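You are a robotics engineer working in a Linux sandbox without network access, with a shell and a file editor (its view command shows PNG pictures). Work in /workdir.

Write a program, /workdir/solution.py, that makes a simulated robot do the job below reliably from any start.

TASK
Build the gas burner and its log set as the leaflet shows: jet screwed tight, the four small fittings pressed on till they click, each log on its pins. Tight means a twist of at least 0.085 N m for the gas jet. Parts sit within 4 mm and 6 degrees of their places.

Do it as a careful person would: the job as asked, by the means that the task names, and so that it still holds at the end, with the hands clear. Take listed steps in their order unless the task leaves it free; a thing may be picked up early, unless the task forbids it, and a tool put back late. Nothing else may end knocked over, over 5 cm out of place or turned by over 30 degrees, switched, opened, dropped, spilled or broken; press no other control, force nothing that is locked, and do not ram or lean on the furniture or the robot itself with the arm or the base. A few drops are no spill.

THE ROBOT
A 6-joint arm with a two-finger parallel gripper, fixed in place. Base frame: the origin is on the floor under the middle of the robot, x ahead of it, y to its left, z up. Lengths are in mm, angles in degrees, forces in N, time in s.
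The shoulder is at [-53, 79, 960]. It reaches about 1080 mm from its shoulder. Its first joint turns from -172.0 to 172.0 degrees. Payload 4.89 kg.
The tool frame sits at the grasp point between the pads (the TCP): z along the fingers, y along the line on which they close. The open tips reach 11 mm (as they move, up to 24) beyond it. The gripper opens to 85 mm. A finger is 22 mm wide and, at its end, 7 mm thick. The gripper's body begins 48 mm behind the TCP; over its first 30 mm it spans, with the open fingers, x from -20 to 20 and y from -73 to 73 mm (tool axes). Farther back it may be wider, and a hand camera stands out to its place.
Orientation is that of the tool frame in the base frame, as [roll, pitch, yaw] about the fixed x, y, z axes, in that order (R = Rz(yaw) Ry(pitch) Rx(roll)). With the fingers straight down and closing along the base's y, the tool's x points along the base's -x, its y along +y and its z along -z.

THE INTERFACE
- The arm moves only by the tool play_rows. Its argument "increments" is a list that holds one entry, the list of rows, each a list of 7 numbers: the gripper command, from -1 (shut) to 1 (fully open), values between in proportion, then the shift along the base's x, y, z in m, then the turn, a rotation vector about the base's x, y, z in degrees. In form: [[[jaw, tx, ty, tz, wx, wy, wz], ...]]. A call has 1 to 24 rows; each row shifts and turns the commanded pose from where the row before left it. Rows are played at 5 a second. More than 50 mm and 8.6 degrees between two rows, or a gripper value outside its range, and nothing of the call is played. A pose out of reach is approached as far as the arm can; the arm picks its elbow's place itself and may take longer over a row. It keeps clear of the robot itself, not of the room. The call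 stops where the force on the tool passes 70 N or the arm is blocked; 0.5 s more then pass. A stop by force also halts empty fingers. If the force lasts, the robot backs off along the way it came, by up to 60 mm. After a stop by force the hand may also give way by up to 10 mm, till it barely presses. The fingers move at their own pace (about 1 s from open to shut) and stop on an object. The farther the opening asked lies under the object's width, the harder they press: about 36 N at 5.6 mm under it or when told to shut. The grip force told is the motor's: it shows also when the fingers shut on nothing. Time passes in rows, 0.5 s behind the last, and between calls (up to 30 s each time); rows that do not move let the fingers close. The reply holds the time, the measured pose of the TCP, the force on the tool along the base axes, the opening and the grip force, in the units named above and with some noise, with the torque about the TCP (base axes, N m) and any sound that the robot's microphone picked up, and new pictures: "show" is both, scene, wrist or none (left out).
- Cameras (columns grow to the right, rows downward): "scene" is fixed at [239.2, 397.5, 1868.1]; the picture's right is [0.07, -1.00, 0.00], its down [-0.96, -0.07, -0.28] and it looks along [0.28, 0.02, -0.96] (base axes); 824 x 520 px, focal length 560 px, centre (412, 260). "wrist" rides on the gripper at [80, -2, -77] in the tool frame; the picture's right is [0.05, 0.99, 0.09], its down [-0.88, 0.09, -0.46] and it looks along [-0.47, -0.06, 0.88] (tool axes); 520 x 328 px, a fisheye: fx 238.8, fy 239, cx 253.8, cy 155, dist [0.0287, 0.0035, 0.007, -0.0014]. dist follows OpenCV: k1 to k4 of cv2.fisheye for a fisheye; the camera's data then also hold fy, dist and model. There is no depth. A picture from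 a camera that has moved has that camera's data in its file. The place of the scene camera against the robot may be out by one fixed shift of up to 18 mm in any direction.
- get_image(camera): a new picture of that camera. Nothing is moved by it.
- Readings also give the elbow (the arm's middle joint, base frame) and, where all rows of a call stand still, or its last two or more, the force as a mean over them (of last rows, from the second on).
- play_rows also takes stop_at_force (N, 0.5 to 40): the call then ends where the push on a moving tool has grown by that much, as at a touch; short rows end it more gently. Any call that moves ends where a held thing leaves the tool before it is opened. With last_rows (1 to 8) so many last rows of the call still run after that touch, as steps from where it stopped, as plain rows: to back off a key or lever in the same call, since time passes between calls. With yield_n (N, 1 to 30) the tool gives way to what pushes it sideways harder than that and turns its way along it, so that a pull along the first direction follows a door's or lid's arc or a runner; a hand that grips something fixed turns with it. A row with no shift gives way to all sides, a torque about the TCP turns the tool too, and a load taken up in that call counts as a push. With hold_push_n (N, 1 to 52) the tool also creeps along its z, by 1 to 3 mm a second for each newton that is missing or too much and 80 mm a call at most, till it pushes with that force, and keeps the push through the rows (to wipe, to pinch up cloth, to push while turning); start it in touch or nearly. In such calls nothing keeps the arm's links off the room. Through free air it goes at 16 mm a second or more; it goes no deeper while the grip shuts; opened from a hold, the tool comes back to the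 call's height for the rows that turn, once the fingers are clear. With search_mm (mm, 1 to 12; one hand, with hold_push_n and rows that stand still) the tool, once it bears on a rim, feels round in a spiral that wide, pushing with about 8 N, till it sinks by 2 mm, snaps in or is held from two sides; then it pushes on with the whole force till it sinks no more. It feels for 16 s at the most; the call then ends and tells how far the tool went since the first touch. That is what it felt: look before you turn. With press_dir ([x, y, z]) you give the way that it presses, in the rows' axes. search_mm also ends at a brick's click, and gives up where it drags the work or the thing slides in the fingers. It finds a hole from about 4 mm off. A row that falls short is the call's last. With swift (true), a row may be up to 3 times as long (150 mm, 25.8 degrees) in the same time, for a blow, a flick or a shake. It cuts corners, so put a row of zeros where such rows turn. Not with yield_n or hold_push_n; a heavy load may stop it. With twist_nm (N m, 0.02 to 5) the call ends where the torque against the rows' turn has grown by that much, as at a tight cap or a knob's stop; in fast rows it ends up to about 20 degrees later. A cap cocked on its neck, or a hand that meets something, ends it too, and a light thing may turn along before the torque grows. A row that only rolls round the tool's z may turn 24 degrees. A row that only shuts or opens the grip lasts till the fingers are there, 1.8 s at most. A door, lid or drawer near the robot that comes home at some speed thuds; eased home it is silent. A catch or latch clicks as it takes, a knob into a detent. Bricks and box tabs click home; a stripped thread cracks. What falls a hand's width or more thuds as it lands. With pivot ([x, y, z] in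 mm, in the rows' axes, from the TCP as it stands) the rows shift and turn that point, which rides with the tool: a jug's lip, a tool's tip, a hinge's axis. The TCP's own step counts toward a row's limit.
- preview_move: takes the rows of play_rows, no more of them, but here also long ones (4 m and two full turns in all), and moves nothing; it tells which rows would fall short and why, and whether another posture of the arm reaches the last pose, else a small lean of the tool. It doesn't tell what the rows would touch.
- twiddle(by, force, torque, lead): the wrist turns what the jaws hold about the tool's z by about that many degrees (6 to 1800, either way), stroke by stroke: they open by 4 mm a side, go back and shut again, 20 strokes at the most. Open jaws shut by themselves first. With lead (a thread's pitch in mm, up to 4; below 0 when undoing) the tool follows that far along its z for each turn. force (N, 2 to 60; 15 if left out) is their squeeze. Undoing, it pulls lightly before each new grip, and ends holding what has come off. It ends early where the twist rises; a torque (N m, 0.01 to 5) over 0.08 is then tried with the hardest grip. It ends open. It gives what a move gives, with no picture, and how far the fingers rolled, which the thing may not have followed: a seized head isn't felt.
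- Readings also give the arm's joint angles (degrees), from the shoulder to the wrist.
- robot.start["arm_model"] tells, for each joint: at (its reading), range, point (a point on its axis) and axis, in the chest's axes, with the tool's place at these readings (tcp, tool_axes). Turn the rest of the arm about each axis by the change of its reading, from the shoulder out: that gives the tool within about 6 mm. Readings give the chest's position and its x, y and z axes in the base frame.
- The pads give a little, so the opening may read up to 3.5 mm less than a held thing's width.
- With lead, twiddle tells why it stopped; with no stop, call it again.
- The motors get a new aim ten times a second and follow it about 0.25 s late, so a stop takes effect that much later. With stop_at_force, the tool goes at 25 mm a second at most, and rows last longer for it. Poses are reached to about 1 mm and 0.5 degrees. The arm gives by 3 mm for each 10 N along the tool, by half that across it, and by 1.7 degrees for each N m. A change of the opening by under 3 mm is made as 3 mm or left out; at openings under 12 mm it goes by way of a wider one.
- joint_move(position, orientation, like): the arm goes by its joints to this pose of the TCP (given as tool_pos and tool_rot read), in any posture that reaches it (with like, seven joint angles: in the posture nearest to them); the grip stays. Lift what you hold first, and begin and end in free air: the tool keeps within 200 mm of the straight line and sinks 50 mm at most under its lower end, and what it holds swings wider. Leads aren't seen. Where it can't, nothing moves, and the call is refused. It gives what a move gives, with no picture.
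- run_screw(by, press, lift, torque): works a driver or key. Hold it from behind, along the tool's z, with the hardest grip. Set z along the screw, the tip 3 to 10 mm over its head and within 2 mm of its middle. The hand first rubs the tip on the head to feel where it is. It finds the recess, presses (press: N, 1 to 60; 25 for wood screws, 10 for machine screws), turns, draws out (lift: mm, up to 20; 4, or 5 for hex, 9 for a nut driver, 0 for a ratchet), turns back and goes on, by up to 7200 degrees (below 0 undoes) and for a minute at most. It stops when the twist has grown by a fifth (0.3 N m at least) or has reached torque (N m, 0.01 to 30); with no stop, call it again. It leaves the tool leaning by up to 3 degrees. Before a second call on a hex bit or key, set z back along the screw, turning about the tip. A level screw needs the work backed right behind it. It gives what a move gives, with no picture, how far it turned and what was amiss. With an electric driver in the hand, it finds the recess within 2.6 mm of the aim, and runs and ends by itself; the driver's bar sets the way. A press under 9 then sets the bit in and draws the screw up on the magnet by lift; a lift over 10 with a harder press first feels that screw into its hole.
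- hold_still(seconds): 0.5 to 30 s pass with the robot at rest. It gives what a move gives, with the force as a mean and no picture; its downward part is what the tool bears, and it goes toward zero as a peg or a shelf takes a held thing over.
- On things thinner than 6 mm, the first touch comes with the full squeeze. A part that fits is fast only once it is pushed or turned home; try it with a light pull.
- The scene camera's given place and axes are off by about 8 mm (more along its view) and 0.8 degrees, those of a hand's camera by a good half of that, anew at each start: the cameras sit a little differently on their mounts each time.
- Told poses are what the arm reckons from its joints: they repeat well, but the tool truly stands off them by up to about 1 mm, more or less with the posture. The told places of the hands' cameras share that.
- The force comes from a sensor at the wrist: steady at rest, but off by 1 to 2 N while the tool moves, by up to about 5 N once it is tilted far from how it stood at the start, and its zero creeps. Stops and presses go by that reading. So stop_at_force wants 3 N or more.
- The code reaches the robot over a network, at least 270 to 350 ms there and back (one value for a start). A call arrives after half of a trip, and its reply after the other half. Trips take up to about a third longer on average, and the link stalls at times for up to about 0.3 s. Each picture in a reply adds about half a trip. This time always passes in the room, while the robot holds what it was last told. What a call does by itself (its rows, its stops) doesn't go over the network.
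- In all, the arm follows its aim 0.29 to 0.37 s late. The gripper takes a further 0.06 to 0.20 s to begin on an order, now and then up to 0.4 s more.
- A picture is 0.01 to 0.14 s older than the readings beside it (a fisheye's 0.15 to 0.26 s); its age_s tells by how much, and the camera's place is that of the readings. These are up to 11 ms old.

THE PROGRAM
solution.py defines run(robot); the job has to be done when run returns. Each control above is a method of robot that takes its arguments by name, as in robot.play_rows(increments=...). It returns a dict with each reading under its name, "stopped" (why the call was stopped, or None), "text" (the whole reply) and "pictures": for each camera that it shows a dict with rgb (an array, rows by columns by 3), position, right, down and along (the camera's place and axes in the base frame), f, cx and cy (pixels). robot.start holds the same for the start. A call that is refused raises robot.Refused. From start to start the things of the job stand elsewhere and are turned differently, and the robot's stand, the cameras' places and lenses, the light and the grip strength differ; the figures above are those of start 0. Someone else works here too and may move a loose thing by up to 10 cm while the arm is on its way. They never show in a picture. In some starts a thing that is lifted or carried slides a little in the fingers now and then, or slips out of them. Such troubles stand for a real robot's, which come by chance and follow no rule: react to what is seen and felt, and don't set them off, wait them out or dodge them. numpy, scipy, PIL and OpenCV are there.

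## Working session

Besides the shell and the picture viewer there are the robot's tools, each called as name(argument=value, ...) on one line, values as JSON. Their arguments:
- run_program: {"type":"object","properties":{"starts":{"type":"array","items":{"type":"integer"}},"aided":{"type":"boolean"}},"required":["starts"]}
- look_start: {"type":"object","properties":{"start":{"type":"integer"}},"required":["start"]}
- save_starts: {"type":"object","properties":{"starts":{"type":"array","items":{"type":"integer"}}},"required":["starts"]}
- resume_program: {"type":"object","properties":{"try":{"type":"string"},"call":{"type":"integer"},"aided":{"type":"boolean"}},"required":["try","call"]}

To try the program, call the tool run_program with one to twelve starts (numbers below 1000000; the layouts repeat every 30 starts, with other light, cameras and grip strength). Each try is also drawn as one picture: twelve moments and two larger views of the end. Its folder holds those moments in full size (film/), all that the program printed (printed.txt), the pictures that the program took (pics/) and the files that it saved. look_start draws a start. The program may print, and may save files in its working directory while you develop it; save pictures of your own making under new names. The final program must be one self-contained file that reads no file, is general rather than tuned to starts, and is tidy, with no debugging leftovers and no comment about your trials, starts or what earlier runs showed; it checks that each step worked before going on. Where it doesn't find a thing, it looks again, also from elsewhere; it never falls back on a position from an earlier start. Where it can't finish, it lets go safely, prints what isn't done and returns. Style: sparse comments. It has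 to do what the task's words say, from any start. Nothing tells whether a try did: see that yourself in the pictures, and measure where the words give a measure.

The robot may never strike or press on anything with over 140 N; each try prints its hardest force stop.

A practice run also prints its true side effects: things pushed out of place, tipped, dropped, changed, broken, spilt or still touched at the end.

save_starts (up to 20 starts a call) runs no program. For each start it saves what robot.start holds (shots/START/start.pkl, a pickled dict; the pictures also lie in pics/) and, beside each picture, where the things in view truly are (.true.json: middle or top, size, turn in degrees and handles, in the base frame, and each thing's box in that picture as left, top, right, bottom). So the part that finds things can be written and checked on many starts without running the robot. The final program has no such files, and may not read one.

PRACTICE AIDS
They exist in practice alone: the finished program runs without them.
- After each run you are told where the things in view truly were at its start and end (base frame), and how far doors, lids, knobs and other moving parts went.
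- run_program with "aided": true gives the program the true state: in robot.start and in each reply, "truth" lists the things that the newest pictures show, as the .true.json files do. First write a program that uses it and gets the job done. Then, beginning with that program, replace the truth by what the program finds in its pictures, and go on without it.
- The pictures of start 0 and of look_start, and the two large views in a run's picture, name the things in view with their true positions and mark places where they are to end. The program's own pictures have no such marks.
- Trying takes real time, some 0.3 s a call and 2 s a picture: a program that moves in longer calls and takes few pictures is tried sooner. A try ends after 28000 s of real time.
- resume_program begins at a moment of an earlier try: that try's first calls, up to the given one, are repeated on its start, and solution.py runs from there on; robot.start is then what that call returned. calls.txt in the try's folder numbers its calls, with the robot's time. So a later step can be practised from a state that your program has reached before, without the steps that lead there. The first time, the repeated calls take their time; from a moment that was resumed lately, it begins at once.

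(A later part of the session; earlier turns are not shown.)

run_program(starts=[560,230,260,290,248,241,239,242,272,228,250,253], aided=true)

```text
start 560: the program ran to its end; ended at 1309 s after 578 calls; force stops 0; side effects: none; picture: runs/090_start560/film.png
truly, at the start (base frame, mm): burner bar middle [351.0, 685.0, 761.0], turned 48.0 degrees; grate bar middle [646.0, 249.0, 784.0], turned 54.0 degrees; grate bar middle [293.0, 875.0, 784.0], turned -16.0 degrees; oak log middle [306.0, 732.0, 770.0], turned 44.0 degrees; ash log middle [763.0, 376.0, 770.0], turned 49.0 degrees; birch log middle [787.0, 152.0, 757.0], turned -7.0 degrees; charred log middle [968.0, 304.0, 757.0], turned -160.0 degrees; birch log middle [720.0, 592.0, 757.0], turned 132.0 degrees; gas jet middle [888.0, 408.0, 755.0], turned -10.0 degrees; pilot hood middle [387.0, 460.0, 754.0], turned -98.0 degrees; spark electrode middle [830.0, 279.0, 754.0], turned -45.0 degrees; flame sensor middle [993.0, 482.0, 753.0], turned 115.0 degrees; igniter button middle [661.0, 338.0, 756.0], turned 137.0 degrees; burner pan middle [522.0, 545.0, 770.0], turned -45.0 degrees
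truly, at the end (base frame, mm): burner bar middle [532.0, 559.0, 791.0], turned -45.0 degrees; grate bar middle [478.0, 614.0, 800.0], turned -45.0 degrees; grate bar middle [590.0, 500.0, 800.0], turned -45.0 degrees; oak log middle [566.0, 589.0, 842.0], turned 135.0 degrees; ash log middle [502.0, 526.0, 842.0], turned -45.0 degrees; birch log middle [589.0, 500.0, 863.0], turned 20.0 degrees; charred log middle [533.0, 557.0, 863.0], turned 44.0 degrees; birch log middle [478.0, 613.0, 863.0], turned -110.0 degrees; pilot hood middle [400.0, 545.0, 784.0], turned 148.0 degrees; spark electrode middle [432.0, 513.0, 786.0], turned -45.0 degrees; flame sensor middle [463.0, 481.0, 788.0], turned -60.0 degrees; igniter button middle [537.0, 406.0, 776.0], turned 108.0 degrees; burner pan middle [521.0, 545.0, 770.0], turned -45.0 degrees; wooden rest middle [347.0, 681.0, 749.0], turned -45.0 degrees; leaflet middle [727.0, 843.0, 878.0], turned -43.0 degrees
gas jet: tightened with 0.28 N m
The burner and its log set are built.

start 230: the program ran to its end; ended at 3667 s after 1262 calls; force stops 0; side effects: grate on the floor; picture: runs/090_start230/film.png
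truly, at the start (base frame, mm): burner bar middle [351.0, 685.0, 761.0], turned 48.0 degrees; grate bar middle [646.0, 249.0, 784.0], turned 54.0 degrees; grate bar middle [293.0, 874.0, 784.0], turned -16.0 degrees; oak log middle [306.0, 732.0, 770.0], turned 44.0 degrees; ash log middle [763.0, 375.0, 770.0], turned 49.0 degrees; birch log middle [787.0, 152.0, 757.0], turned -7.0 degrees; charred log middle [968.0, 304.0, 757.0], turned -160.0 degrees; birch log middle [720.0, 592.0, 757.0], turned 132.0 degrees; gas jet middle [888.0, 408.0, 755.0], turned -10.0 degrees; pilot hood middle [387.0, 460.0, 754.0], turned -98.0 degrees; spark electrode middle [830.0, 279.0, 754.0], turned -45.0 degrees; flame sensor middle [993.0, 482.0, 753.0], turned 114.0 degrees; igniter button middle [661.0, 338.0, 756.0], turned 137.0 degrees; wooden rest middle [347.0, 681.0, 749.0], turned -45.0 degrees; burner pan middle [522.0, 545.0, 770.0], turned -45.0 degrees
truly, at the end (base frame, mm): burner bar middle [532.0, 559.0, 791.0], turned -45.0 degrees; grate bar middle [287.0, 105.0, 17.0], turned 179.0 degrees; grate bar middle [588.0, 502.0, 802.0], turned -45.0 degrees; oak log middle [307.0, 731.0, 770.0], turned 44.0 degrees; ash log middle [497.0, 530.0, 830.0], turned -46.0 degrees; birch log middle [787.0, 152.0, 757.0], turned -7.0 degrees; charred log middle [968.0, 304.0, 757.0], turned -160.0 degrees; birch log middle [720.0, 592.0, 757.0], turned 132.0 degrees; pilot hood middle [400.0, 544.0, 784.0], turned 150.0 degrees; spark electrode middle [432.0, 512.0, 786.0], turned -37.0 degrees; flame sensor middle [464.0, 480.0, 788.0], turned 0.0 degrees; igniter button middle [537.0, 406.0, 776.0], turned -104.0 degrees; wooden rest middle [347.0, 681.0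, 749.0], turned -45.0 degrees; burner pan middle [522.0, 545.0, 770.0], turned -45.0 degrees
gas jet: tightened with 0.28 N m
grate bar: the part slipped out of the fingers
grate bar: the grate bar is not to be seen
ash log: it is not on its place
ash log: the burner pan had to be found anew
ash log: it is not on its place
ash log: it is not on its place
ash log: it is not on its place
oak log: the burner pan had to be found anew
oak log: the burner pan had to be found anew
oak log: the burner pan had to be found anew
oak log: the burner pan had to be found anew
oak log: the burner pan had to be found anew
oak log: the burner pan had to be found anew
Stopped: the oak log could not be mounted. Not done: oak log, birch log, birch log, charred log

start 260: the program ran to its end; ended at 1270 s after 555 calls; force stops 0; side effects: none; picture: runs/090_start260/film.png
truly, at the start (base frame, mm): burner bar middle [351.0, 685.0, 761.0], turned 48.0 degrees; grate bar middle [646.0, 249.0, 784.0], turned 54.0 degrees; grate bar middle [293.0, 874.0, 784.0], turned -16.0 degrees; oak log middle [306.0, 732.0, 770.0], turned 44.0 degrees; ash log middle [763.0, 375.0, 770.0], turned 49.0 degrees; birch log middle [787.0, 152.0, 757.0], turned -7.0 degrees; charred log middle [968.0, 304.0, 757.0], turned -160.0 degrees; birch log middle [720.0, 592.0, 757.0], turned 132.0 degrees; gas jet middle [888.0, 408.0, 755.0], turned -10.0 degrees; pilot hood middle [387.0, 460.0, 754.0], turned -98.0 degrees; spark electrode middle [830.0, 279.0, 754.0], turned -45.0 degrees; flame sensor middle [993.0, 482.0, 753.0], turned 114.0 degrees; igniter button middle [661.0, 338.0, 756.0], turned 137.0 degrees; burner pan middle [522.0, 545.0, 770.0], turned -45.0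 degrees
truly, at the end (base frame, mm): burner bar middle [532.0, 559.0, 791.0], turned -45.0 degrees; grate bar middle [478.0, 614.0, 800.0], turned -45.0 degrees; grate bar middle [590.0, 500.0, 800.0], turned -45.0 degrees; oak log middle [566.0, 589.0, 842.0], turned -45.0 degrees; ash log middle [502.0, 525.0, 842.0], turned 135.0 degrees; birch log middle [590.0, 501.0, 863.0], turned 20.0 degrees; charred log middle [534.0, 557.0, 863.0], turned 45.0 degrees; birch log middle [479.0, 613.0, 863.0], turned -110.0 degrees; pilot hood middle [400.0, 544.0, 784.0], turned 150.0 degrees; spark electrode middle [432.0, 512.0, 786.0], turned -45.0 degrees; flame sensor middle [464.0, 480.0, 788.0], turned 59.0 degrees; igniter button middle [537.0, 406.0, 776.0], turned -57.0 degrees; burner pan middle [522.0, 545.0, 770.0], turned -45.0 degrees; wooden rest middle [347.0, 681.0, 749.0], turned -45.0 degrees; leaflet middle [727.0, 843.0, 878.0], turned -43.0 degrees
gas jet: tightened with 0.26 N m
The burner and its log set are built.

start 290: the program ran to its end; ended at 2338 s after 942 calls; force stops 0; side effects: none; picture: runs/090_start290/film.png
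truly, at the start (base frame, mm): burner bar middle [351.0, 685.0, 761.0], turned 48.0 degrees; grate bar middle [646.0, 249.0, 784.0], turned 54.0 degrees; grate bar middle [293.0, 874.0, 784.0], turned -16.0 degrees; oak log middle [306.0, 732.0, 770.0], turned 44.0 degrees; ash log middle [763.0, 375.0, 770.0], turned 49.0 degrees; birch log middle [787.0, 152.0, 757.0], turned -7.0 degrees; charred log middle [968.0, 304.0, 757.0], turned -160.0 degrees; birch log middle [720.0, 592.0, 757.0], turned 132.0 degrees; gas jet middle [888.0, 408.0, 755.0], turned -10.0 degrees; pilot hood middle [387.0, 460.0, 754.0], turned -98.0 degrees; spark electrode middle [830.0, 279.0, 754.0], turned -45.0 degrees; flame sensor middle [993.0, 482.0, 753.0], turned 114.0 degrees; igniter button middle [661.0, 338.0, 756.0], turned 137.0 degrees; wooden rest middle [347.0, 681.0, 749.0], turned -45.0 degrees; burner pan middle [522.0, 545.0, 770.0], turned -45.0 degrees
truly, at the end (base frame, mm): burner bar middle [532.0, 559.0, 791.0], turned -45.0 degrees; grate bar middle [478.0, 614.0, 800.0], turned 135.0 degrees; grate bar middle [591.0, 500.0, 800.0], turned -45.0 degrees; oak log middle [567.0, 589.0, 842.0], turned 135.0 degrees; ash log middle [503.0, 526.0, 842.0], turned -45.0 degrees; birch log middle [590.0, 501.0, 863.0], turned 20.0 degrees; charred log middle [534.0, 557.0, 863.0], turned -136.0 degrees; birch log middle [479.0, 614.0, 863.0], turned -110.0 degrees; pilot hood middle [401.0, 545.0, 784.0], turned 150.0 degrees; spark electrode middle [432.0, 513.0, 786.0], turned -50.0 degrees; flame sensor middle [464.0, 481.0, 788.0], turned -147.0 degrees; igniter button middle [537.0, 406.0, 776.0], turned 75.0 degrees; burner pan middle [522.0, 545.0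, 770.0], turned -45.0 degrees; wooden rest middle [347.0, 681.0, 749.0], turned -45.0 degrees; leaflet middle [727.0, 843.0, 878.0], turned -43.0 degrees
gas jet: tightened with 0.31 N m
charred log: the part slipped out of the fingers
charred log: the part slipped out of the fingers
charred log: the charred log could not be taken
charred log: the part slipped out of the fingers
The burner and its log set are built.

start 248: the program ran to its end; ended at 1229 s after 550 calls; force stops 0; side effects: none; picture: runs/090_start248/film.png
truly, at the start (base frame, mm): burner bar middle [147.0, 673.0, 754.0], turned 67.0 degrees; grate bar middle [527.0, 389.0, 777.0], turned -44.0 degrees; grate bar middle [638.0, 176.0, 777.0], turned 67.0 degrees; oak log middle [165.0, 870.0, 763.0], turned 49.0 degrees; ash log middle [27.0, 947.0, 763.0], turned -123.0 degrees; birch log middle [683.0, 288.0, 750.0], turned -69.0 degrees; charred log middle [642.0, 462.0, 750.0], turned -40.0 degrees; birch log middle [738.0, 539.0, 750.0], turned -179.0 degrees; gas jet middle [476.0, 470.0, 748.0], turned -128.0 degrees; pilot hood middle [383.0, 368.0, 747.0], turned 169.0 degrees; spark electrode middle [527.0, 628.0, 747.0], turned -169.0 degrees; flame sensor middle [549.0, 309.0, 746.0], turned 150.0 degrees; igniter button middle [419.0, 778.0, 749.0], turned -123.0 degrees; wooden rest middle [151.0, 703.0, 742.0], turned -39.0 degrees
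truly, at the end (base frame, mm): burner bar middle [350.0, 609.0, 784.0], turned -38.0 degrees; grate bar middle [289.0, 657.0, 793.0], turned 143.0 degrees; grate bar middle [416.0, 559.0, 793.0], turned 142.0 degrees; oak log middle [380.0, 644.0, 835.0], turned 142.0 degrees; ash log middle [325.0, 573.0, 835.0], turned -38.0 degrees; birch log middle [415.0, 560.0, 856.0], turned 27.0 degrees; charred log middle [352.0, 608.0, 856.0], turned 52.0 degrees; birch log middle [290.0, 657.0, 856.0], turned 77.0 degrees; pilot hood middle [221.0, 577.0, 777.0], turned -174.0 degrees; spark electrode middle [257.0, 550.0, 779.0], turned -67.0 degrees; flame sensor middle [293.0, 522.0, 781.0], turned -84.0 degrees; igniter button middle [376.0, 458.0, 769.0], turned 37.0 degrees; burner pan middle [342.0, 594.0, 763.0], turned -38.0 degrees; wooden rest middle [151.0, 703.0, 742.0], turned -39.0 degrees; leaflet middle [529.0, 889.0, 871.0], turned -36.0 degrees
gas jet: tightened with 0.24 N m
The burner and its log set are built.

start 241: the program ran to its end; ended at 1302 s after 530 calls; force stops 0; side effects: none; picture: runs/090_start241/film.png
truly, at the start (base frame, mm): burner bar middle [346.0, 677.0, 758.0], turned 65.0 degrees; grate bar middle [615.0, 312.0, 782.0], turned 75.0 degrees; grate bar middle [787.0, 270.0, 782.0], turned -78.0 degrees; oak log middle [353.0, 847.0, 767.0], turned 57.0 degrees; ash log middle [208.0, 892.0, 767.0], turned -166.0 degrees; birch log middle [846.0, 178.0, 755.0], turned -150.0 degrees; charred log middle [806.0, 478.0, 755.0], turned 167.0 degrees; birch log middle [943.0, 589.0, 755.0], turned 132.0 degrees; gas jet middle [683.0, 708.0, 752.0], turned 42.0 degrees; pilot hood middle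 [501.0, 388.0, 752.0], turned 146.0 degrees; spark electrode middle [469.0, 437.0, 751.0], turned 59.0 degrees; flame sensor middle [845.0, 363.0, 750.0], turned -1.0 degrees; igniter button middle [738.0, 445.0, 753.0], turned -125.0 degrees; burner pan middle [571.0, 602.0, 768.0], turned -32.0 degrees; wooden rest middle [355.0, 661.0, 747.0], turned -27.0 degrees
truly, at the end (base frame, mm): burner bar middle [579.0, 619.0, 788.0], turned -32.0 degrees; grate bar middle [512.0, 659.0, 798.0], turned 148.0 degrees; grate bar middle [649.0, 575.0, 798.0], turned -32.0 degrees; oak log middle [604.0, 656.0, 839.0], turned -31.0 degrees; ash log middle [557.0, 578.0, 839.0], turned -31.0 degrees; birch log middle [648.0, 576.0, 861.0], turned 33.0 degrees; charred log middle [580.0, 617.0, 861.0], turned -121.0 degrees; birch log middle [514.0, 659.0, 861.0], turned -97.0 degrees; pilot hood middle [453.0, 573.0, 781.0], turned 145.0 degrees; spark electrode middle [492.0, 549.0, 783.0], turned -98.0 degrees; flame sensor middle [530.0, 526.0, 785.0], turned -60.0 degrees; igniter button middle [620.0, 471.0, 773.0], turned -82.0 degrees; burner pan middle [571.0, 602.0, 768.0], turned -31.0 degrees; wooden rest middle [355.0, 661.0, 747.0], turned -27.0 degrees; leaflet middle [746.0, 864.0, 875.0], turned -34.0 degrees
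gas jet: tightened with 0.23 N m
burner bar: the part slipped out of the fingers
The burner and its log set are built.

start 239: the program ran to its end; ended at 1146 s after 494 calls; force stops 0; side effects: none; picture: runs/090_start239/film.png
truly, at the start (base frame, mm): burner bar middle [217.0, 710.0, 759.0], turned 41.0 degrees; grate bar middle [527.0, 282.0, 783.0], turned -100.0 degrees; grate bar middle [628.0, 390.0, 783.0], turned 22.0 degrees; oak log middle [22.0, 857.0, 768.0], turned 53.0 degrees; ash log middle [120.0, 790.0, 768.0], turned -126.0 degrees; birch log middle [814.0, 218.0, 756.0], turned -100.0 degrees; charred log middle [799.0, 485.0, 756.0], turned 96.0 degrees; birch log middle [558.0, 642.0, 756.0], turned 123.0 degrees; gas jet middle [304.0, 444.0, 753.0], turned -25.0 degrees; pilot hood middle [647.0, 543.0, 753.0], turned -15.0 degrees; spark electrode middle [689.0, 255.0, 752.0], turned -88.0 degrees; flame sensor middle [735.0, 333.0, 751.0], turned 110.0 degrees; igniter button middle [329.0, 399.0, 754.0], turned -49.0 degrees; wooden rest middle [261.0, 756.0, 748.0], turned -55.0 degrees; burner pan middle [401.0, 573.0, 769.0], turned -42.0 degrees
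truly, at the end (base frame, mm): burner bar middle [411.0, 587.0, 789.0], turned -42.0 degrees; grate bar middle [473.0, 533.0, 799.0], turned -42.0 degrees; grate bar middle [353.0, 639.0, 799.0], turned -42.0 degrees; oak log middle [443.0, 619.0, 840.0], turned 139.0 degrees; ash log middle [383.0, 553.0, 840.0], turned 138.0 degrees; birch log middle [472.0, 533.0, 862.0], turned -157.0 degrees; charred log middle [413.0, 585.0, 862.0], turned -132.0 degrees; birch log middle [354.0, 638.0, 862.0], turned 73.0 degrees; pilot hood middle [280.0, 565.0, 782.0], turned 166.0 degrees; spark electrode middle [314.0, 535.0, 784.0], turned -58.0 degrees; flame sensor middle [347.0, 505.0, 786.0], turned -87.0 degrees; igniter button middle [426.0, 435.0, 774.0], turned 74.0 degrees; burner pan middle [401.0, 573.0, 769.0], turned -42.0 degrees; wooden rest middle [261.0, 756.0, 748.0], turned -55.0 degrees; leaflet middle [646.0, 826.0, 877.0], turned -40.0 degrees
gas jet: tightened with 0.24 N m
The burner and its log set are built.

start 242: the program ran to its end; ended at 1049 s after 473 calls; force stops 0; side effects: none; picture: runs/090_start242/film.png
truly, at the start (base frame, mm): burner bar middle [621.0, -212.0, 745.0], turned -49.0 degrees; grate bar middle [278.0, -549.0, 770.0], turned -114.0 degrees; grate bar middle [167.0, -612.0, 770.0], turned -167.0 degrees; oak log middle [894.0, -83.0, 755.0], turned -26.0 degrees; ash log middle [738.0, -119.0, 755.0], turned 136.0 degrees; birch log middle [106.0, -766.0, 743.0], turned -167.0 degrees; charred log middle [472.0, -781.0, 743.0], turned -139.0 degrees; birch log middle [331.0, -725.0, 743.0], turned -135.0 degrees; gas jet middle [55.0, -673.0, 740.0], turned 7.0 degrees; pilot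 hood middle [279.0, -381.0, 739.0], turned 104.0 degrees; spark electrode middle [400.0, -631.0, 739.0], turned -2.0 degrees; flame sensor middle [285.0, -486.0, 738.0], turned 137.0 degrees; igniter button middle [495.0, -630.0, 741.0], turned -89.0 degrees; wooden rest middle [661.0, -229.0, 735.0], turned -152.0 degrees
truly, at the end (base frame, mm): burner bar middle [521.0, -407.0, 776.0], turned -133.0 degrees; grate bar middle [573.0, -350.0, 786.0], turned 47.0 degrees; grate bar middle [466.0, -468.0, 786.0], turned 47.0 degrees; oak log middle [553.0, -439.0, 827.0], turned -132.0 degrees; ash log middle [487.0, -378.0, 827.0], turned -132.0 degrees; birch log middle [466.0, -468.0, 849.0], turned -67.0 degrees; charred log middle [519.0, -409.0, 849.0], turned -42.0 degrees; birch log middle [573.0, -350.0, 849.0], turned -17.0 degrees; pilot hood middle [500.0, -276.0, 769.0], turned 61.0 degrees; spark electrode middle [470.0, -309.0, 771.0], turned -177.0 degrees; flame sensor middle [439.0, -342.0, 773.0], turned 168.0 degrees; igniter button middle [368.0, -420.0, 761.0], turned -43.0 degrees; burner pan middle [506.0, -397.0, 756.0], turned -132.0 degrees; wooden rest middle [661.0, -229.0, 735.0], turned -152.0 degrees; leaflet middle [767.0, -570.0, 863.0], turned -123.0 degrees
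gas jet: tightened with 0.21 N m
The burner and its log set are built.

start 272: the program ran to its end; ended at 1068 s after 448 calls; force stops 0; side effects: none; picture: runs/090_start272/film.png
truly, at the start (base frame, mm): burner bar middle [621.0, -212.0, 745.0], turned -49.0 degrees; grate bar middle [278.0, -549.0, 770.0], turned -114.0 degrees; grate bar middle [167.0, -612.0, 770.0], turned -167.0 degrees; oak log middle [894.0, -83.0, 755.0], turned -26.0 degrees; ash log middle [738.0, -119.0, 755.0], turned 136.0 degrees; birch log middle [106.0, -766.0, 743.0], turned -167.0 degrees; charred log middle [472.0, -781.0, 743.0], turned -139.0 degrees; birch log middle [331.0, -725.0, 743.0], turned -135.0 degrees; gas jet middle [55.0, -673.0, 740.0], turned 7.0 degrees; pilot hood middle [279.0, -381.0, 739.0], turned 104.0 degrees; spark electrode middle [400.0, -631.0, 739.0], turned -2.0 degrees; flame sensor middle [285.0, -486.0, 738.0], turned 137.0 degrees; igniter button middle [495.0, -630.0, 741.0], turned -89.0 degrees; burner pan middle [506.0, -397.0, 756.0], turned -133.0 degrees
truly, at the end (base frame, mm): burner bar middle [521.0, -408.0, 776.0], turned -133.0 degrees; grate bar middle [573.0, -350.0, 786.0], turned 48.0 degrees; grate bar middle [466.0, -468.0, 786.0], turned 47.0 degrees; oak log middle [552.0, -439.0, 827.0], turned -132.0 degrees; ash log middle [486.0, -378.0, 827.0], turned -132.0 degrees; birch log middle [466.0, -468.0, 849.0], turned -67.0 degrees; charred log middle [519.0, -409.0, 849.0], turned 138.0 degrees; birch log middle [572.0, -350.0, 849.0], turned -17.0 degrees; pilot hood middle [500.0, -276.0, 769.0], turned 64.0 degrees; spark electrode middle [470.0, -309.0, 771.0], turned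 -177.0 degrees; flame sensor middle [439.0, -342.0, 773.0], turned 167.0 degrees; igniter button middle [368.0, -420.0, 761.0], turned 94.0 degrees; burner pan middle [506.0, -397.0, 756.0], turned -133.0 degrees; wooden rest middle [661.0, -229.0, 735.0], turned -152.0 degrees; leaflet middle [767.0, -570.0, 863.0], turned -123.0 degrees
gas jet: tightened with 0.36 N m
The burner and its log set are built.

start 228: the program ran to its end; ended at 1138 s after 481 calls; force stops 0; side effects: none; picture: runs/090_start228/film.png
truly, at the start (base frame, mm): burner bar middle [252.0, 752.0, 749.0], turned 64.0 degrees; grate bar middle [559.0, 347.0, 773.0], turned -42.0 degrees; grate bar middle [21.0, 855.0, 773.0], turned -28.0 degrees; oak log middle [175.0, 797.0, 759.0], turned 57.0 degrees; ash log middle [784.0, 365.0, 759.0], turned 127.0 degrees; birch log middle [695.0, 267.0, 746.0], turned 123.0 degrees; charred log middle [838.0, 602.0, 746.0], turned 119.0 degrees; birch log middle [713.0, 654.0, 746.0], turned 39.0 degrees; gas jet middle [586.0, 499.0, 744.0], turned 100.0 degrees; pilot hood middle [316.0, 457.0, 743.0], turned 118.0 degrees; spark electrode middle [375.0, 416.0, 743.0], turned -116.0 degrees; flame sensor middle [515.0, 708.0, 741.0], turned 129.0 degrees; igniter button middle [490.0, 382.0, 745.0], turned 133.0 degrees
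truly, at the end (base frame, mm): burner bar middle [412.0, 618.0, 779.0], turned -36.0 degrees; grate bar middle [350.0, 664.0, 789.0], turned 144.0 degrees; grate bar middle [479.0, 570.0, 789.0], turned 144.0 degrees; oak log middle [441.0, 654.0, 831.0], turned 144.0 degrees; ash log middle [388.0, 581.0, 831.0], turned -36.0 degrees; birch log middle [478.0, 570.0, 852.0], turned 29.0 degrees; charred log middle [415.0, 617.0, 852.0], turned -126.0 degrees; birch log middle [351.0, 663.0, 852.0], turned 80.0 degrees; pilot hood middle [285.0, 582.0, 772.0], turned 161.0 degrees; spark electrode middle [321.0, 555.0, 774.0], turned -27.0 degrees; flame sensor middle [358.0, 529.0, 776.0], turned -51.0 degrees; igniter button middle [443.0, 468.0, 765.0], turned 23.0 degrees; burner pan middle [404.0, 602.0, 759.0], turned -36.0 degrees; wooden rest middle [255.0, 767.0, 738.0], turned -35.0 degrees; leaflet middle [529.0, 900.0, 867.0], turned -30.0 degrees
gas jet: tightened with 0.49 N m
The burner and its log set are built.

start 250: the program ran to its end; ended at 1264 s after 518 calls; force stops 0; side effects: none; picture: runs/090_start250/film.png
truly, at the start (base frame, mm): burner bar middle [370.0, 830.0, 757.0], turned 59.0 degrees; grate bar middle [623.0, 268.0, 780.0], turned 55.0 degrees; grate bar middle [632.0, 412.0, 780.0], turned -27.0 degrees; oak log middle [276.0, 836.0, 766.0], turned -114.0 degrees; ash log middle [142.0, 882.0, 766.0], turned -155.0 degrees; birch log middle [801.0, 265.0, 753.0], turned -115.0 degrees; charred log middle [746.0, 512.0, 753.0], turned 121.0 degrees; birch log middle [903.0, 524.0, 753.0], turned -53.0 degrees; gas jet middle [730.0, 700.0, 751.0], turned -30.0 degrees; pilot hood middle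 [628.0, 693.0, 750.0], turned -23.0 degrees; spark electrode middle [504.0, 371.0, 750.0], turned -83.0 degrees; flame sensor middle [350.0, 503.0, 749.0], turned -158.0 degrees; igniter button middle [453.0, 405.0, 752.0], turned -121.0 degrees; burner pan middle [494.0, 619.0, 766.0], turned -53.0 degrees
truly, at the end (base frame, mm): burner bar middle [507.0, 632.0, 787.0], turned -53.0 degrees; grate bar middle [556.0, 566.0, 796.0], turned 127.0 degrees; grate bar middle [460.0, 694.0, 796.0], turned -53.0 degrees; oak log middle [544.0, 657.0, 838.0], turned 127.0 degrees; ash log middle [472.0, 603.0, 838.0], turned -53.0 degrees; birch log middle [556.0, 566.0, 859.0], turned 12.0 degrees; charred log middle [508.0, 630.0, 859.0], turned 37.0 degrees; birch log middle [461.0, 692.0, 859.0], turned -118.0 degrees; pilot hood middle [374.0, 635.0, 780.0], turned -53.0 degrees; spark electrode middle [401.0, 599.0, 782.0], turned -48.0 degrees; flame sensor middle [428.0, 563.0, 784.0], turned -63.0 degrees; igniter button middle [491.0, 479.0, 772.0], turned 170.0 degrees; burner pan middle [494.0, 619.0, 766.0], turned -53.0 degrees; wooden rest middle [358.0, 819.0, 745.0], turned -24.0 degrees; leaflet middle [756.0, 847.0, 874.0], turned -35.0 degrees
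gas jet: tightened with 0.21 N m
burner bar: the part slipped out of the fingers
The burner and its log set are built.

start 253: the program ran to its end; ended at 1042 s after 449 calls; force stops 0; side effects: none; picture: runs/090_start253/film.png
truly, at the start (base frame, mm): burner bar middle [414.0, 654.0, 746.0], turned 40.0 degrees; grate bar middle [826.0, 402.0, 770.0], turned 59.0 degrees; grate bar middle [685.0, 131.0, 770.0], turned -63.0 degrees; oak log middle [347.0, 740.0, 756.0], turned 41.0 degrees; ash log middle [259.0, 877.0, 756.0], turned -28.0 degrees; birch log middle [801.0, 221.0, 743.0], turned 148.0 degrees; charred log middle [721.0, 50.0, 743.0], turned -8.0 degrees; birch log middle [856.0, 261.0, 743.0], turned -50.0 degrees; gas jet middle [584.0, 152.0, 741.0], turned -81.0 degrees; pilot hood middle [703.0, 351.0, 740.0], turned 34.0 degrees; spark electrode middle [820.0, 72.0, 740.0], turned -14.0 degrees; flame sensor middle [446.0, 273.0, 738.0], turned -65.0 degrees; igniter button middle [615.0, 285.0, 742.0], turned 59.0 degrees; burner pan middle [521.0, 468.0, 756.0], turned -51.0 degrees; wooden rest middle [430.0, 685.0, 735.0], turned -42.0 degrees
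truly, at the end (base frame, mm): burner bar middle [532.0, 482.0, 776.0], turned -51.0 degrees; grate bar middle [484.0, 541.0, 786.0], turned 129.0 degrees; grate bar middle [584.0, 417.0, 786.0], turned 129.0 degrees; oak log middle [569.0, 508.0, 828.0], turned -51.0 degrees; ash log middle [499.0, 451.0, 828.0], turned -51.0 degrees; birch log middle [484.0, 540.0, 849.0], turned 64.0 degrees; charred log middle [534.0, 480.0, 849.0], turned 39.0 degrees; birch log middle [583.0, 418.0, 849.0], turned 14.0 degrees; pilot hood middle [400.0, 480.0, 769.0], turned 141.0 degrees; spark electrode middle [428.0, 445.0, 771.0], turned -37.0 degrees; flame sensor middle [457.0, 410.0, 773.0], turned -80.0 degrees; igniter button middle [523.0, 328.0, 762.0], turned -35.0 degrees; burner pan middle [521.0, 468.0, 756.0], turned -51.0 degrees; wooden rest middle [430.0, 685.0, 735.0], turned -42.0 degrees; leaflet middle [697.0, 739.0, 864.0], turned -49.0 degrees
gas jet: tightened with 0.25 N m
The burner and its log set are built.
```

```bash
cd /workdir; dev/sum.sh 090 | cut -c1-400; n=$(grep -n "spot grate" runs/090_start230/notes.txt | head -1 | cut -d: -f1); sed -n "$n,+75p" runs/090_start230/notes.txt | cut -c1-190
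```

```text
== 090_start228 ga f bu pi sp fl ig gr gr as oa bi bi RAKE@445 ch JUDGE ok 2.02
== 090_start230 f ga f bu pi sp RAKE@231 RAKE@238 f fl ig
   [365 grate bar SLIP] <366  {'heard': 'thud, thud'} [-0.1, 0.3, -0.1] 0.00> (spot@376 0.0) (spot@384 0.15) (spot@399 0.18) (spot@413 0.18) (spot@435 0.29) gr (spot@461 0.0) (spot@468 0.04) (spot@483 0.11) (spot@497 0.09) (spot@511 0.1)
   [511 grate bar the grate bar is not to be seen] (spot@522 0.08) (spot@529 0.1) (spot@544 0.47) (spot@553 0.36) (reg@563 0.64) (reg@568 0.60) gr as.31 (reg@602 0.57) as.24 (reg@604 0.58) as.25 (reg@606 0.53) as.22 (reg@609 0.48) as.22
   [609 ash log it is not on its place] (spot@621 0.22) (spot@628 0.5) (spot@636 0.3) (spot@643 0.52) (spot@651 0.26) (spot@658 0.48) (spot@666 0.45) f (reg@712 0.64) as.28 (reg@714 0.56) as.26 (reg@716 0.59) as.16 (reg@718 0.53) as.22 (reg@721 0.46)
   [736 ash log the burner pan had to be found anew] (reg@741 0.58) as.16 (reg@743 0.58) as.32 (reg@745 0.37) as.16 (reg@748 0.54) as.37 (reg@750 0.56) as.30
   [750 ash log it is not on its place] (spot@760 0.39) f (meas@788 0.45) f (last@805 0.42) (reg@847 0.63) as.29 (reg@849 0.57) as.26 (reg@851 0.58) as.21 (reg@853 0.53) as.21 (reg@856 0.41) as.30
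   [856 ash log it is not on its place] (spot@868 0.32) (spot@875 0.49) (spo
== 090_start239 ga bu pix3 sp f fl ig gr gr as oa bi bi (last@457 0.00) (spot@459 0.0) ch JUDGE ok 1.35
== 090_start241 f ga f
   [123 burner bar SLIP] bu f pi sp f fl ig gr gr as oa RAKE@446 bi bi ch JUDGE ok 2.26
== 090_start242 (reg@46 0.62) ga bu pi sp f fl ig gr.46 gr.54 as oa bi bi ch JUDGE ok 1.80
== 090_start248 ga f bu f pi f sp.69 f fl ig gr gr as oa bi bi ch JUDGE ok 1.70
== 090_start250 f ga f
   [107 burner bar SLIP] f bu pi sp fl ig gr gr as oa RAKE@419 bi bi (spot@483 0.3) ch JUDGE ok 1.50
== 090_start253 ga bu pi f sp fl ig gr gr as oa bi bi ch JUDGE ok 1.65
== 090_start260 f ga f bu.69 pi sp RAKE@232 RAKE@239 (spot@250 0.0) f fl ig gr gr as oa bi bi ch JUDGE ok 1.70
== 090_start272 ga bu pi sp f fl ig gr gr as oa bi bi ch JUDGE ok 1.86
== 090_start290 f ga f bu pi sp RAKE@228 f fl ig gr gr as oa bi bi
   [514 charred log SLIP]
   [540 charred log SLIP] f f f f f f f f
   [747 charred log the charred log could not be taken] f f
   [793 charred log SLIP] f f f f ch JUDGE ok 1.70
== 090_start560 f ga f bu pi sp RAKE@231 RAKE@238 (spot@247 0.49) f fl ig gr.44 gr gr.50 (spot@423 0.49) (spot@432 0.54) as oax2 bi bi ch JUDGE ok 1.68
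[354 903s cpu75] spot grate bar 1.05 off [-0.  -0.3  0.2] yaw 54.0 tilt 0
[354 903s cpu75] plan grate bar 0.00 [  11.  522.  813.   -0.   90. -133.] [ 45. 630. 828.  -0.  90.   1.]
[357 912s cpu75] last look 0.92 [-0.25 -0.15  0.01] off [-0.2 -0.5  0.2] yaw 54.0 tilt 0
[363 923s cpu75] gripped 18.10 [0.6 1.9 0.7] [-0.25 -0.36  0.07]
[364 924s cpu75] lifted 18.10 [-0.1  0.6 -3.3] [-0.08 -0.02 -0.02]
[365 927s cpu75]    > play_rows stopped in row 6: the held thing left the tool; the commanded pose is now the measured one {} [0.1, 0.5, 0.0] 0.00
[365 927s cpu75] TROUBLE grate bar the part slipped out of the fingers
[366 929s cpu75]    > play_rows  {'heard': 'thud, thud'} [-0.1, 0.3, -0.1] 0.00
[376 954s cpu78] spot grate bar 0.00 off [140.1 146.4 600.6] yaw 13.0 tilt 98
[384 982s cpu93] spot grate bar 0.15 off [ 307.2 -450.5  -21.7] yaw -16.0 tilt 0
[399 1029s cpu107] spot grate bar 0.18 off [ 482.9 -499.3   -2.5] yaw -16.0 tilt 0
[413 1071s cpu124] spot grate bar 0.18 off [ 113.8 -360.6    3.4] yaw -16.0 tilt 0
[427 1118s cpu137] spot grate bar 0.66 off [ 0.4  1.1 -0.3] yaw -16.0 tilt 0
[435 1152s cpu141] spot grate bar 0.68 off [0.6 0.5 0. ] yaw -16.0 tilt 0
[435 1152s cpu141] orient 0 off [0.6 0.5 0. ] yaw -16.0 tilt 0
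[435 1152s cpu142] spot grate bar 0.29 off [0.6 0.5 0.1] yaw -16.0 tilt 0
[435 1152s cpu142] plan grate bar 0.00 [ 67. 795. 813.   0.  90.  -8.] [ 45. 630. 828.  -0.  90.   1.]
[439 1168s cpu142] last look 0.92 [0.09 0.29 0.  ] off [0.7 0.8 0. ] yaw -16.0 tilt 0
[441 1174s cpu142] gripped 18.10 [-0.5 -0.2  0.6] [ 0.09 -0.44  0.2 ]
[442 1176s cpu142] lifted 18.10 [-0.2  0.7 -3.6] [-0.08 -0.05 -0.04]
[444 1180s cpu143] register [ 0.39 -0.13  0.05] [0.   0.   0.08] 0.89
[444 1180s cpu143] measure 4 [ 0.34  0.1  -0.91] [-0.36  0.52 -0.02] 0.89 off [-0.1  0.6  0.4] yaw -45.0 tilt 1
[445 1182s cpu143] aligned 0.85 [-0.2  -0.18 -0.48] [ 0.24 -0.18  0.21]
[448 1187s cpu143] snapshot 
[449 1187s cpu143] register [0.14 0.03 0.11] [ 0.    0.   -0.02] 0.84
[449 1187s cpu143] measure 4 [ 0.1  -0.11  0.  ] [ 0.01 -0.01  0.01] 0.85 off [-0.4 -0.2  0.9] yaw -45.0 tilt 0
[452 1192s cpu143] aligned 0.27 [-0.27  0.14 -0.19] [-0.25 -0.26  0.21]
[452 1192s cpu143] try 0 0
[454 1198s cpu143]    > play_rows stopped in row 14: TOUCH {} [-0.1, 0.2, -2.8] 18.10
[454 1198s cpu143] ease 1.23 [ 0.  -0.5  0.5] [0.04 0.04 0.  ]
[459 1205s cpu143] register [-0.14  0.17 -0.1 ] [0. 0. 0.] 0.84
[459 1205s cpu143] check grate bar [ 0.17 -0.05  0.73] [-0.01  0.3   0.21] 0.69 off [-0.1  0.1 -0.2] yaw -45.0 tilt 0
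[459 1205s cpu143] snapshot 
[461 1211s cpu144] spot grate bar 0 None
[468 1228s cpu145] spot grate bar 0.04 off [-140.5  174.2  -15.8] yaw -45.0 tilt 0
[483 1265s cpu147] spot grate bar 0.11 off [ 269.8 -276.8  -15.8] yaw -45.0 tilt 0
[497 1296s cpu150] spot grate bar 0.09 off [ -48.3 -127.8  -15.8] yaw -45.0 tilt 0
[511 1329s cpu153] spot grate bar 0.10 off [ -31.  -128.3  -15.8] yaw -45.0 tilt 0
[511 1329s cpu153] TROUBLE grate bar the grate bar is not to be seen
[522 1363s cpu159] spot grate bar 0.08 off [-50.8  96.9 -10.4] yaw -45.0 tilt 0
[529 1388s cpu163] spot grate bar 0.10 off [-130.8  167.2  -36.8] yaw -45.0 tilt 0
[544 1426s cpu177] spot grate bar 0.47 off [ 0.1 -0.2 -0.1] yaw -45.0 tilt 0
[553 1466s cpu186] spot grate bar 0.36 off [ 0.1 -0.3  0.9] yaw -45.0 tilt 0
[553 1466s cpu186] orient 0 off [ 0.1 -0.3  0.9] yaw -45.0 tilt 0
[553 1466s cpu186] plan grate bar 0.00 [ 45. 631. 830.  -0.  90.   1.] [ 33. 617. 828.  -0.  90. -12.]
[557 1486s cpu187] last look 0.75 [-0.02  0.47  0.  ] off [0.1 0.1 0.9] yaw -45.0 tilt 0
[560 1493s cpu187] gripped 18.10 [-0.7  0.6  0.2] [ 0.28 -0.38 -0.07]
[561 1495s cpu187] lifted 18.10 [-0.5  0.4 -3.5] [-0.04 -0.08 -0.03]
[563 1499s cpu187] register [-0.26 -0.3   0.33] [ 0.    0.   -0.03] 0.64
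[563 1499s cpu187] measure 4 [ 0.44 -0.18 -0.54] [-0.08  0.83  0.05] 0.88 off [0.3 0.4 0.6] yaw -46.0 tilt 1
[565 1503s cpu187] aligned 1.07 [-0.54 -0.05  0.23] [-0.18 -0.16  0.29]
[567 1506s cpu187] snapshot 
[568 1506s cpu187] register [0.14 0.08 0.06] [0.   0.   0.03] 0.60
[568 1506s cpu187] measure 4 [-0.38  0.14  0.15] [-0.06 -0.1  -0.01] 0.83 off [0.  0.3 0.9] yaw -45.0 tilt 0
[568 1506s cpu188] aligned 0.46 [-0.34  0.16 -0.26] [-0.07 -0.19  0.27]
[568 1506s cpu188] try 0 0
[570 1512s cpu188]    > play_rows stopped in row 14: TOUCH {} [0.1, 0.4, -1.5] 18.10
[570 1512s cpu188] ease 1.10 [ 0.5 -0.3  1.8] [-0.04  0.08 -0.03]
[575 1520s cpu188] register [-0.25 -0.19  0.01] [-0.    0.    0.05] 0.67
[575 1520s cpu188] check grate bar [-0.24 -0.3   0.48] [0.05 0.39 0.24] 0.77 off [0.1 0.  0.2] yaw -45.0 tilt 0
[575 1520s cpu188] snapshot 
[577 1526s cpu188] spot ash log 1.09 off [-0.3  0.5 -0. ] yaw 49.0 tilt 0
[577 1526s cpu188] plan ash log 0.00 [ 18. 685. 772.  -0.  90. -31.] [ 39. 573. 843.  -0.  90.  84.]
[580 1534s cpu189] last look 0.80 [ 0.01 -0.22 -0.  ] off [-0.3  0.3 -0. ] yaw 49.0 tilt 0
[583 1540s cpu189] gripped 40.00 [-0.5  0.6  0.8] [-0.28  0.29  0.13]
[584 1542s cpu189] lifted 40.00 [-0.3  0.6 -1.9] [-0.08 -0.04 -0.04]
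[587 1550s cpu189] register [ 0.2  -0.03 -0.06] [ 0.    0.   -0.04] 0.72
[587 1550s cpu189] measure 4 [-0.28  0.14  0.07] [-0.09  0.13 -0.14] 0.64 off [ 0.3 -0.1 -0.2] yaw -45.0 tilt 0
[590 1555s cpu189] aligned 0.83 [0.37 0.17 0.71] [-0.14 -0.   -0.16]
[592 1558s cpu189] snapshot 
[593 1558s cpu189] register [ 0.12  0.05 -0.16] [ 0.   -0.    0.01] 0.70
[593 1558s cpu190] measure 4 [-0.13  0.17  0.09] [-0.1  -0.04  0.  ] 0.65 off [ 0.6  0.4 -0.4] yaw -45.0 tilt 0
[593 1558s cpu190] aligned 0.58 [0.45 0.25 0.28] [-0.1  -0.11 -0.17]
[593 1558s cpu190] try 0 0
[595 1566s cpu190]    > play_rows stopped in row 21: TOUCH {} [-0.2, 0.2, -1.0] 40.00
[595 1566s cpu190] ease 0.69 [-0.1  0.3  0.1] [-0.08 -0.07 -0.03]
```

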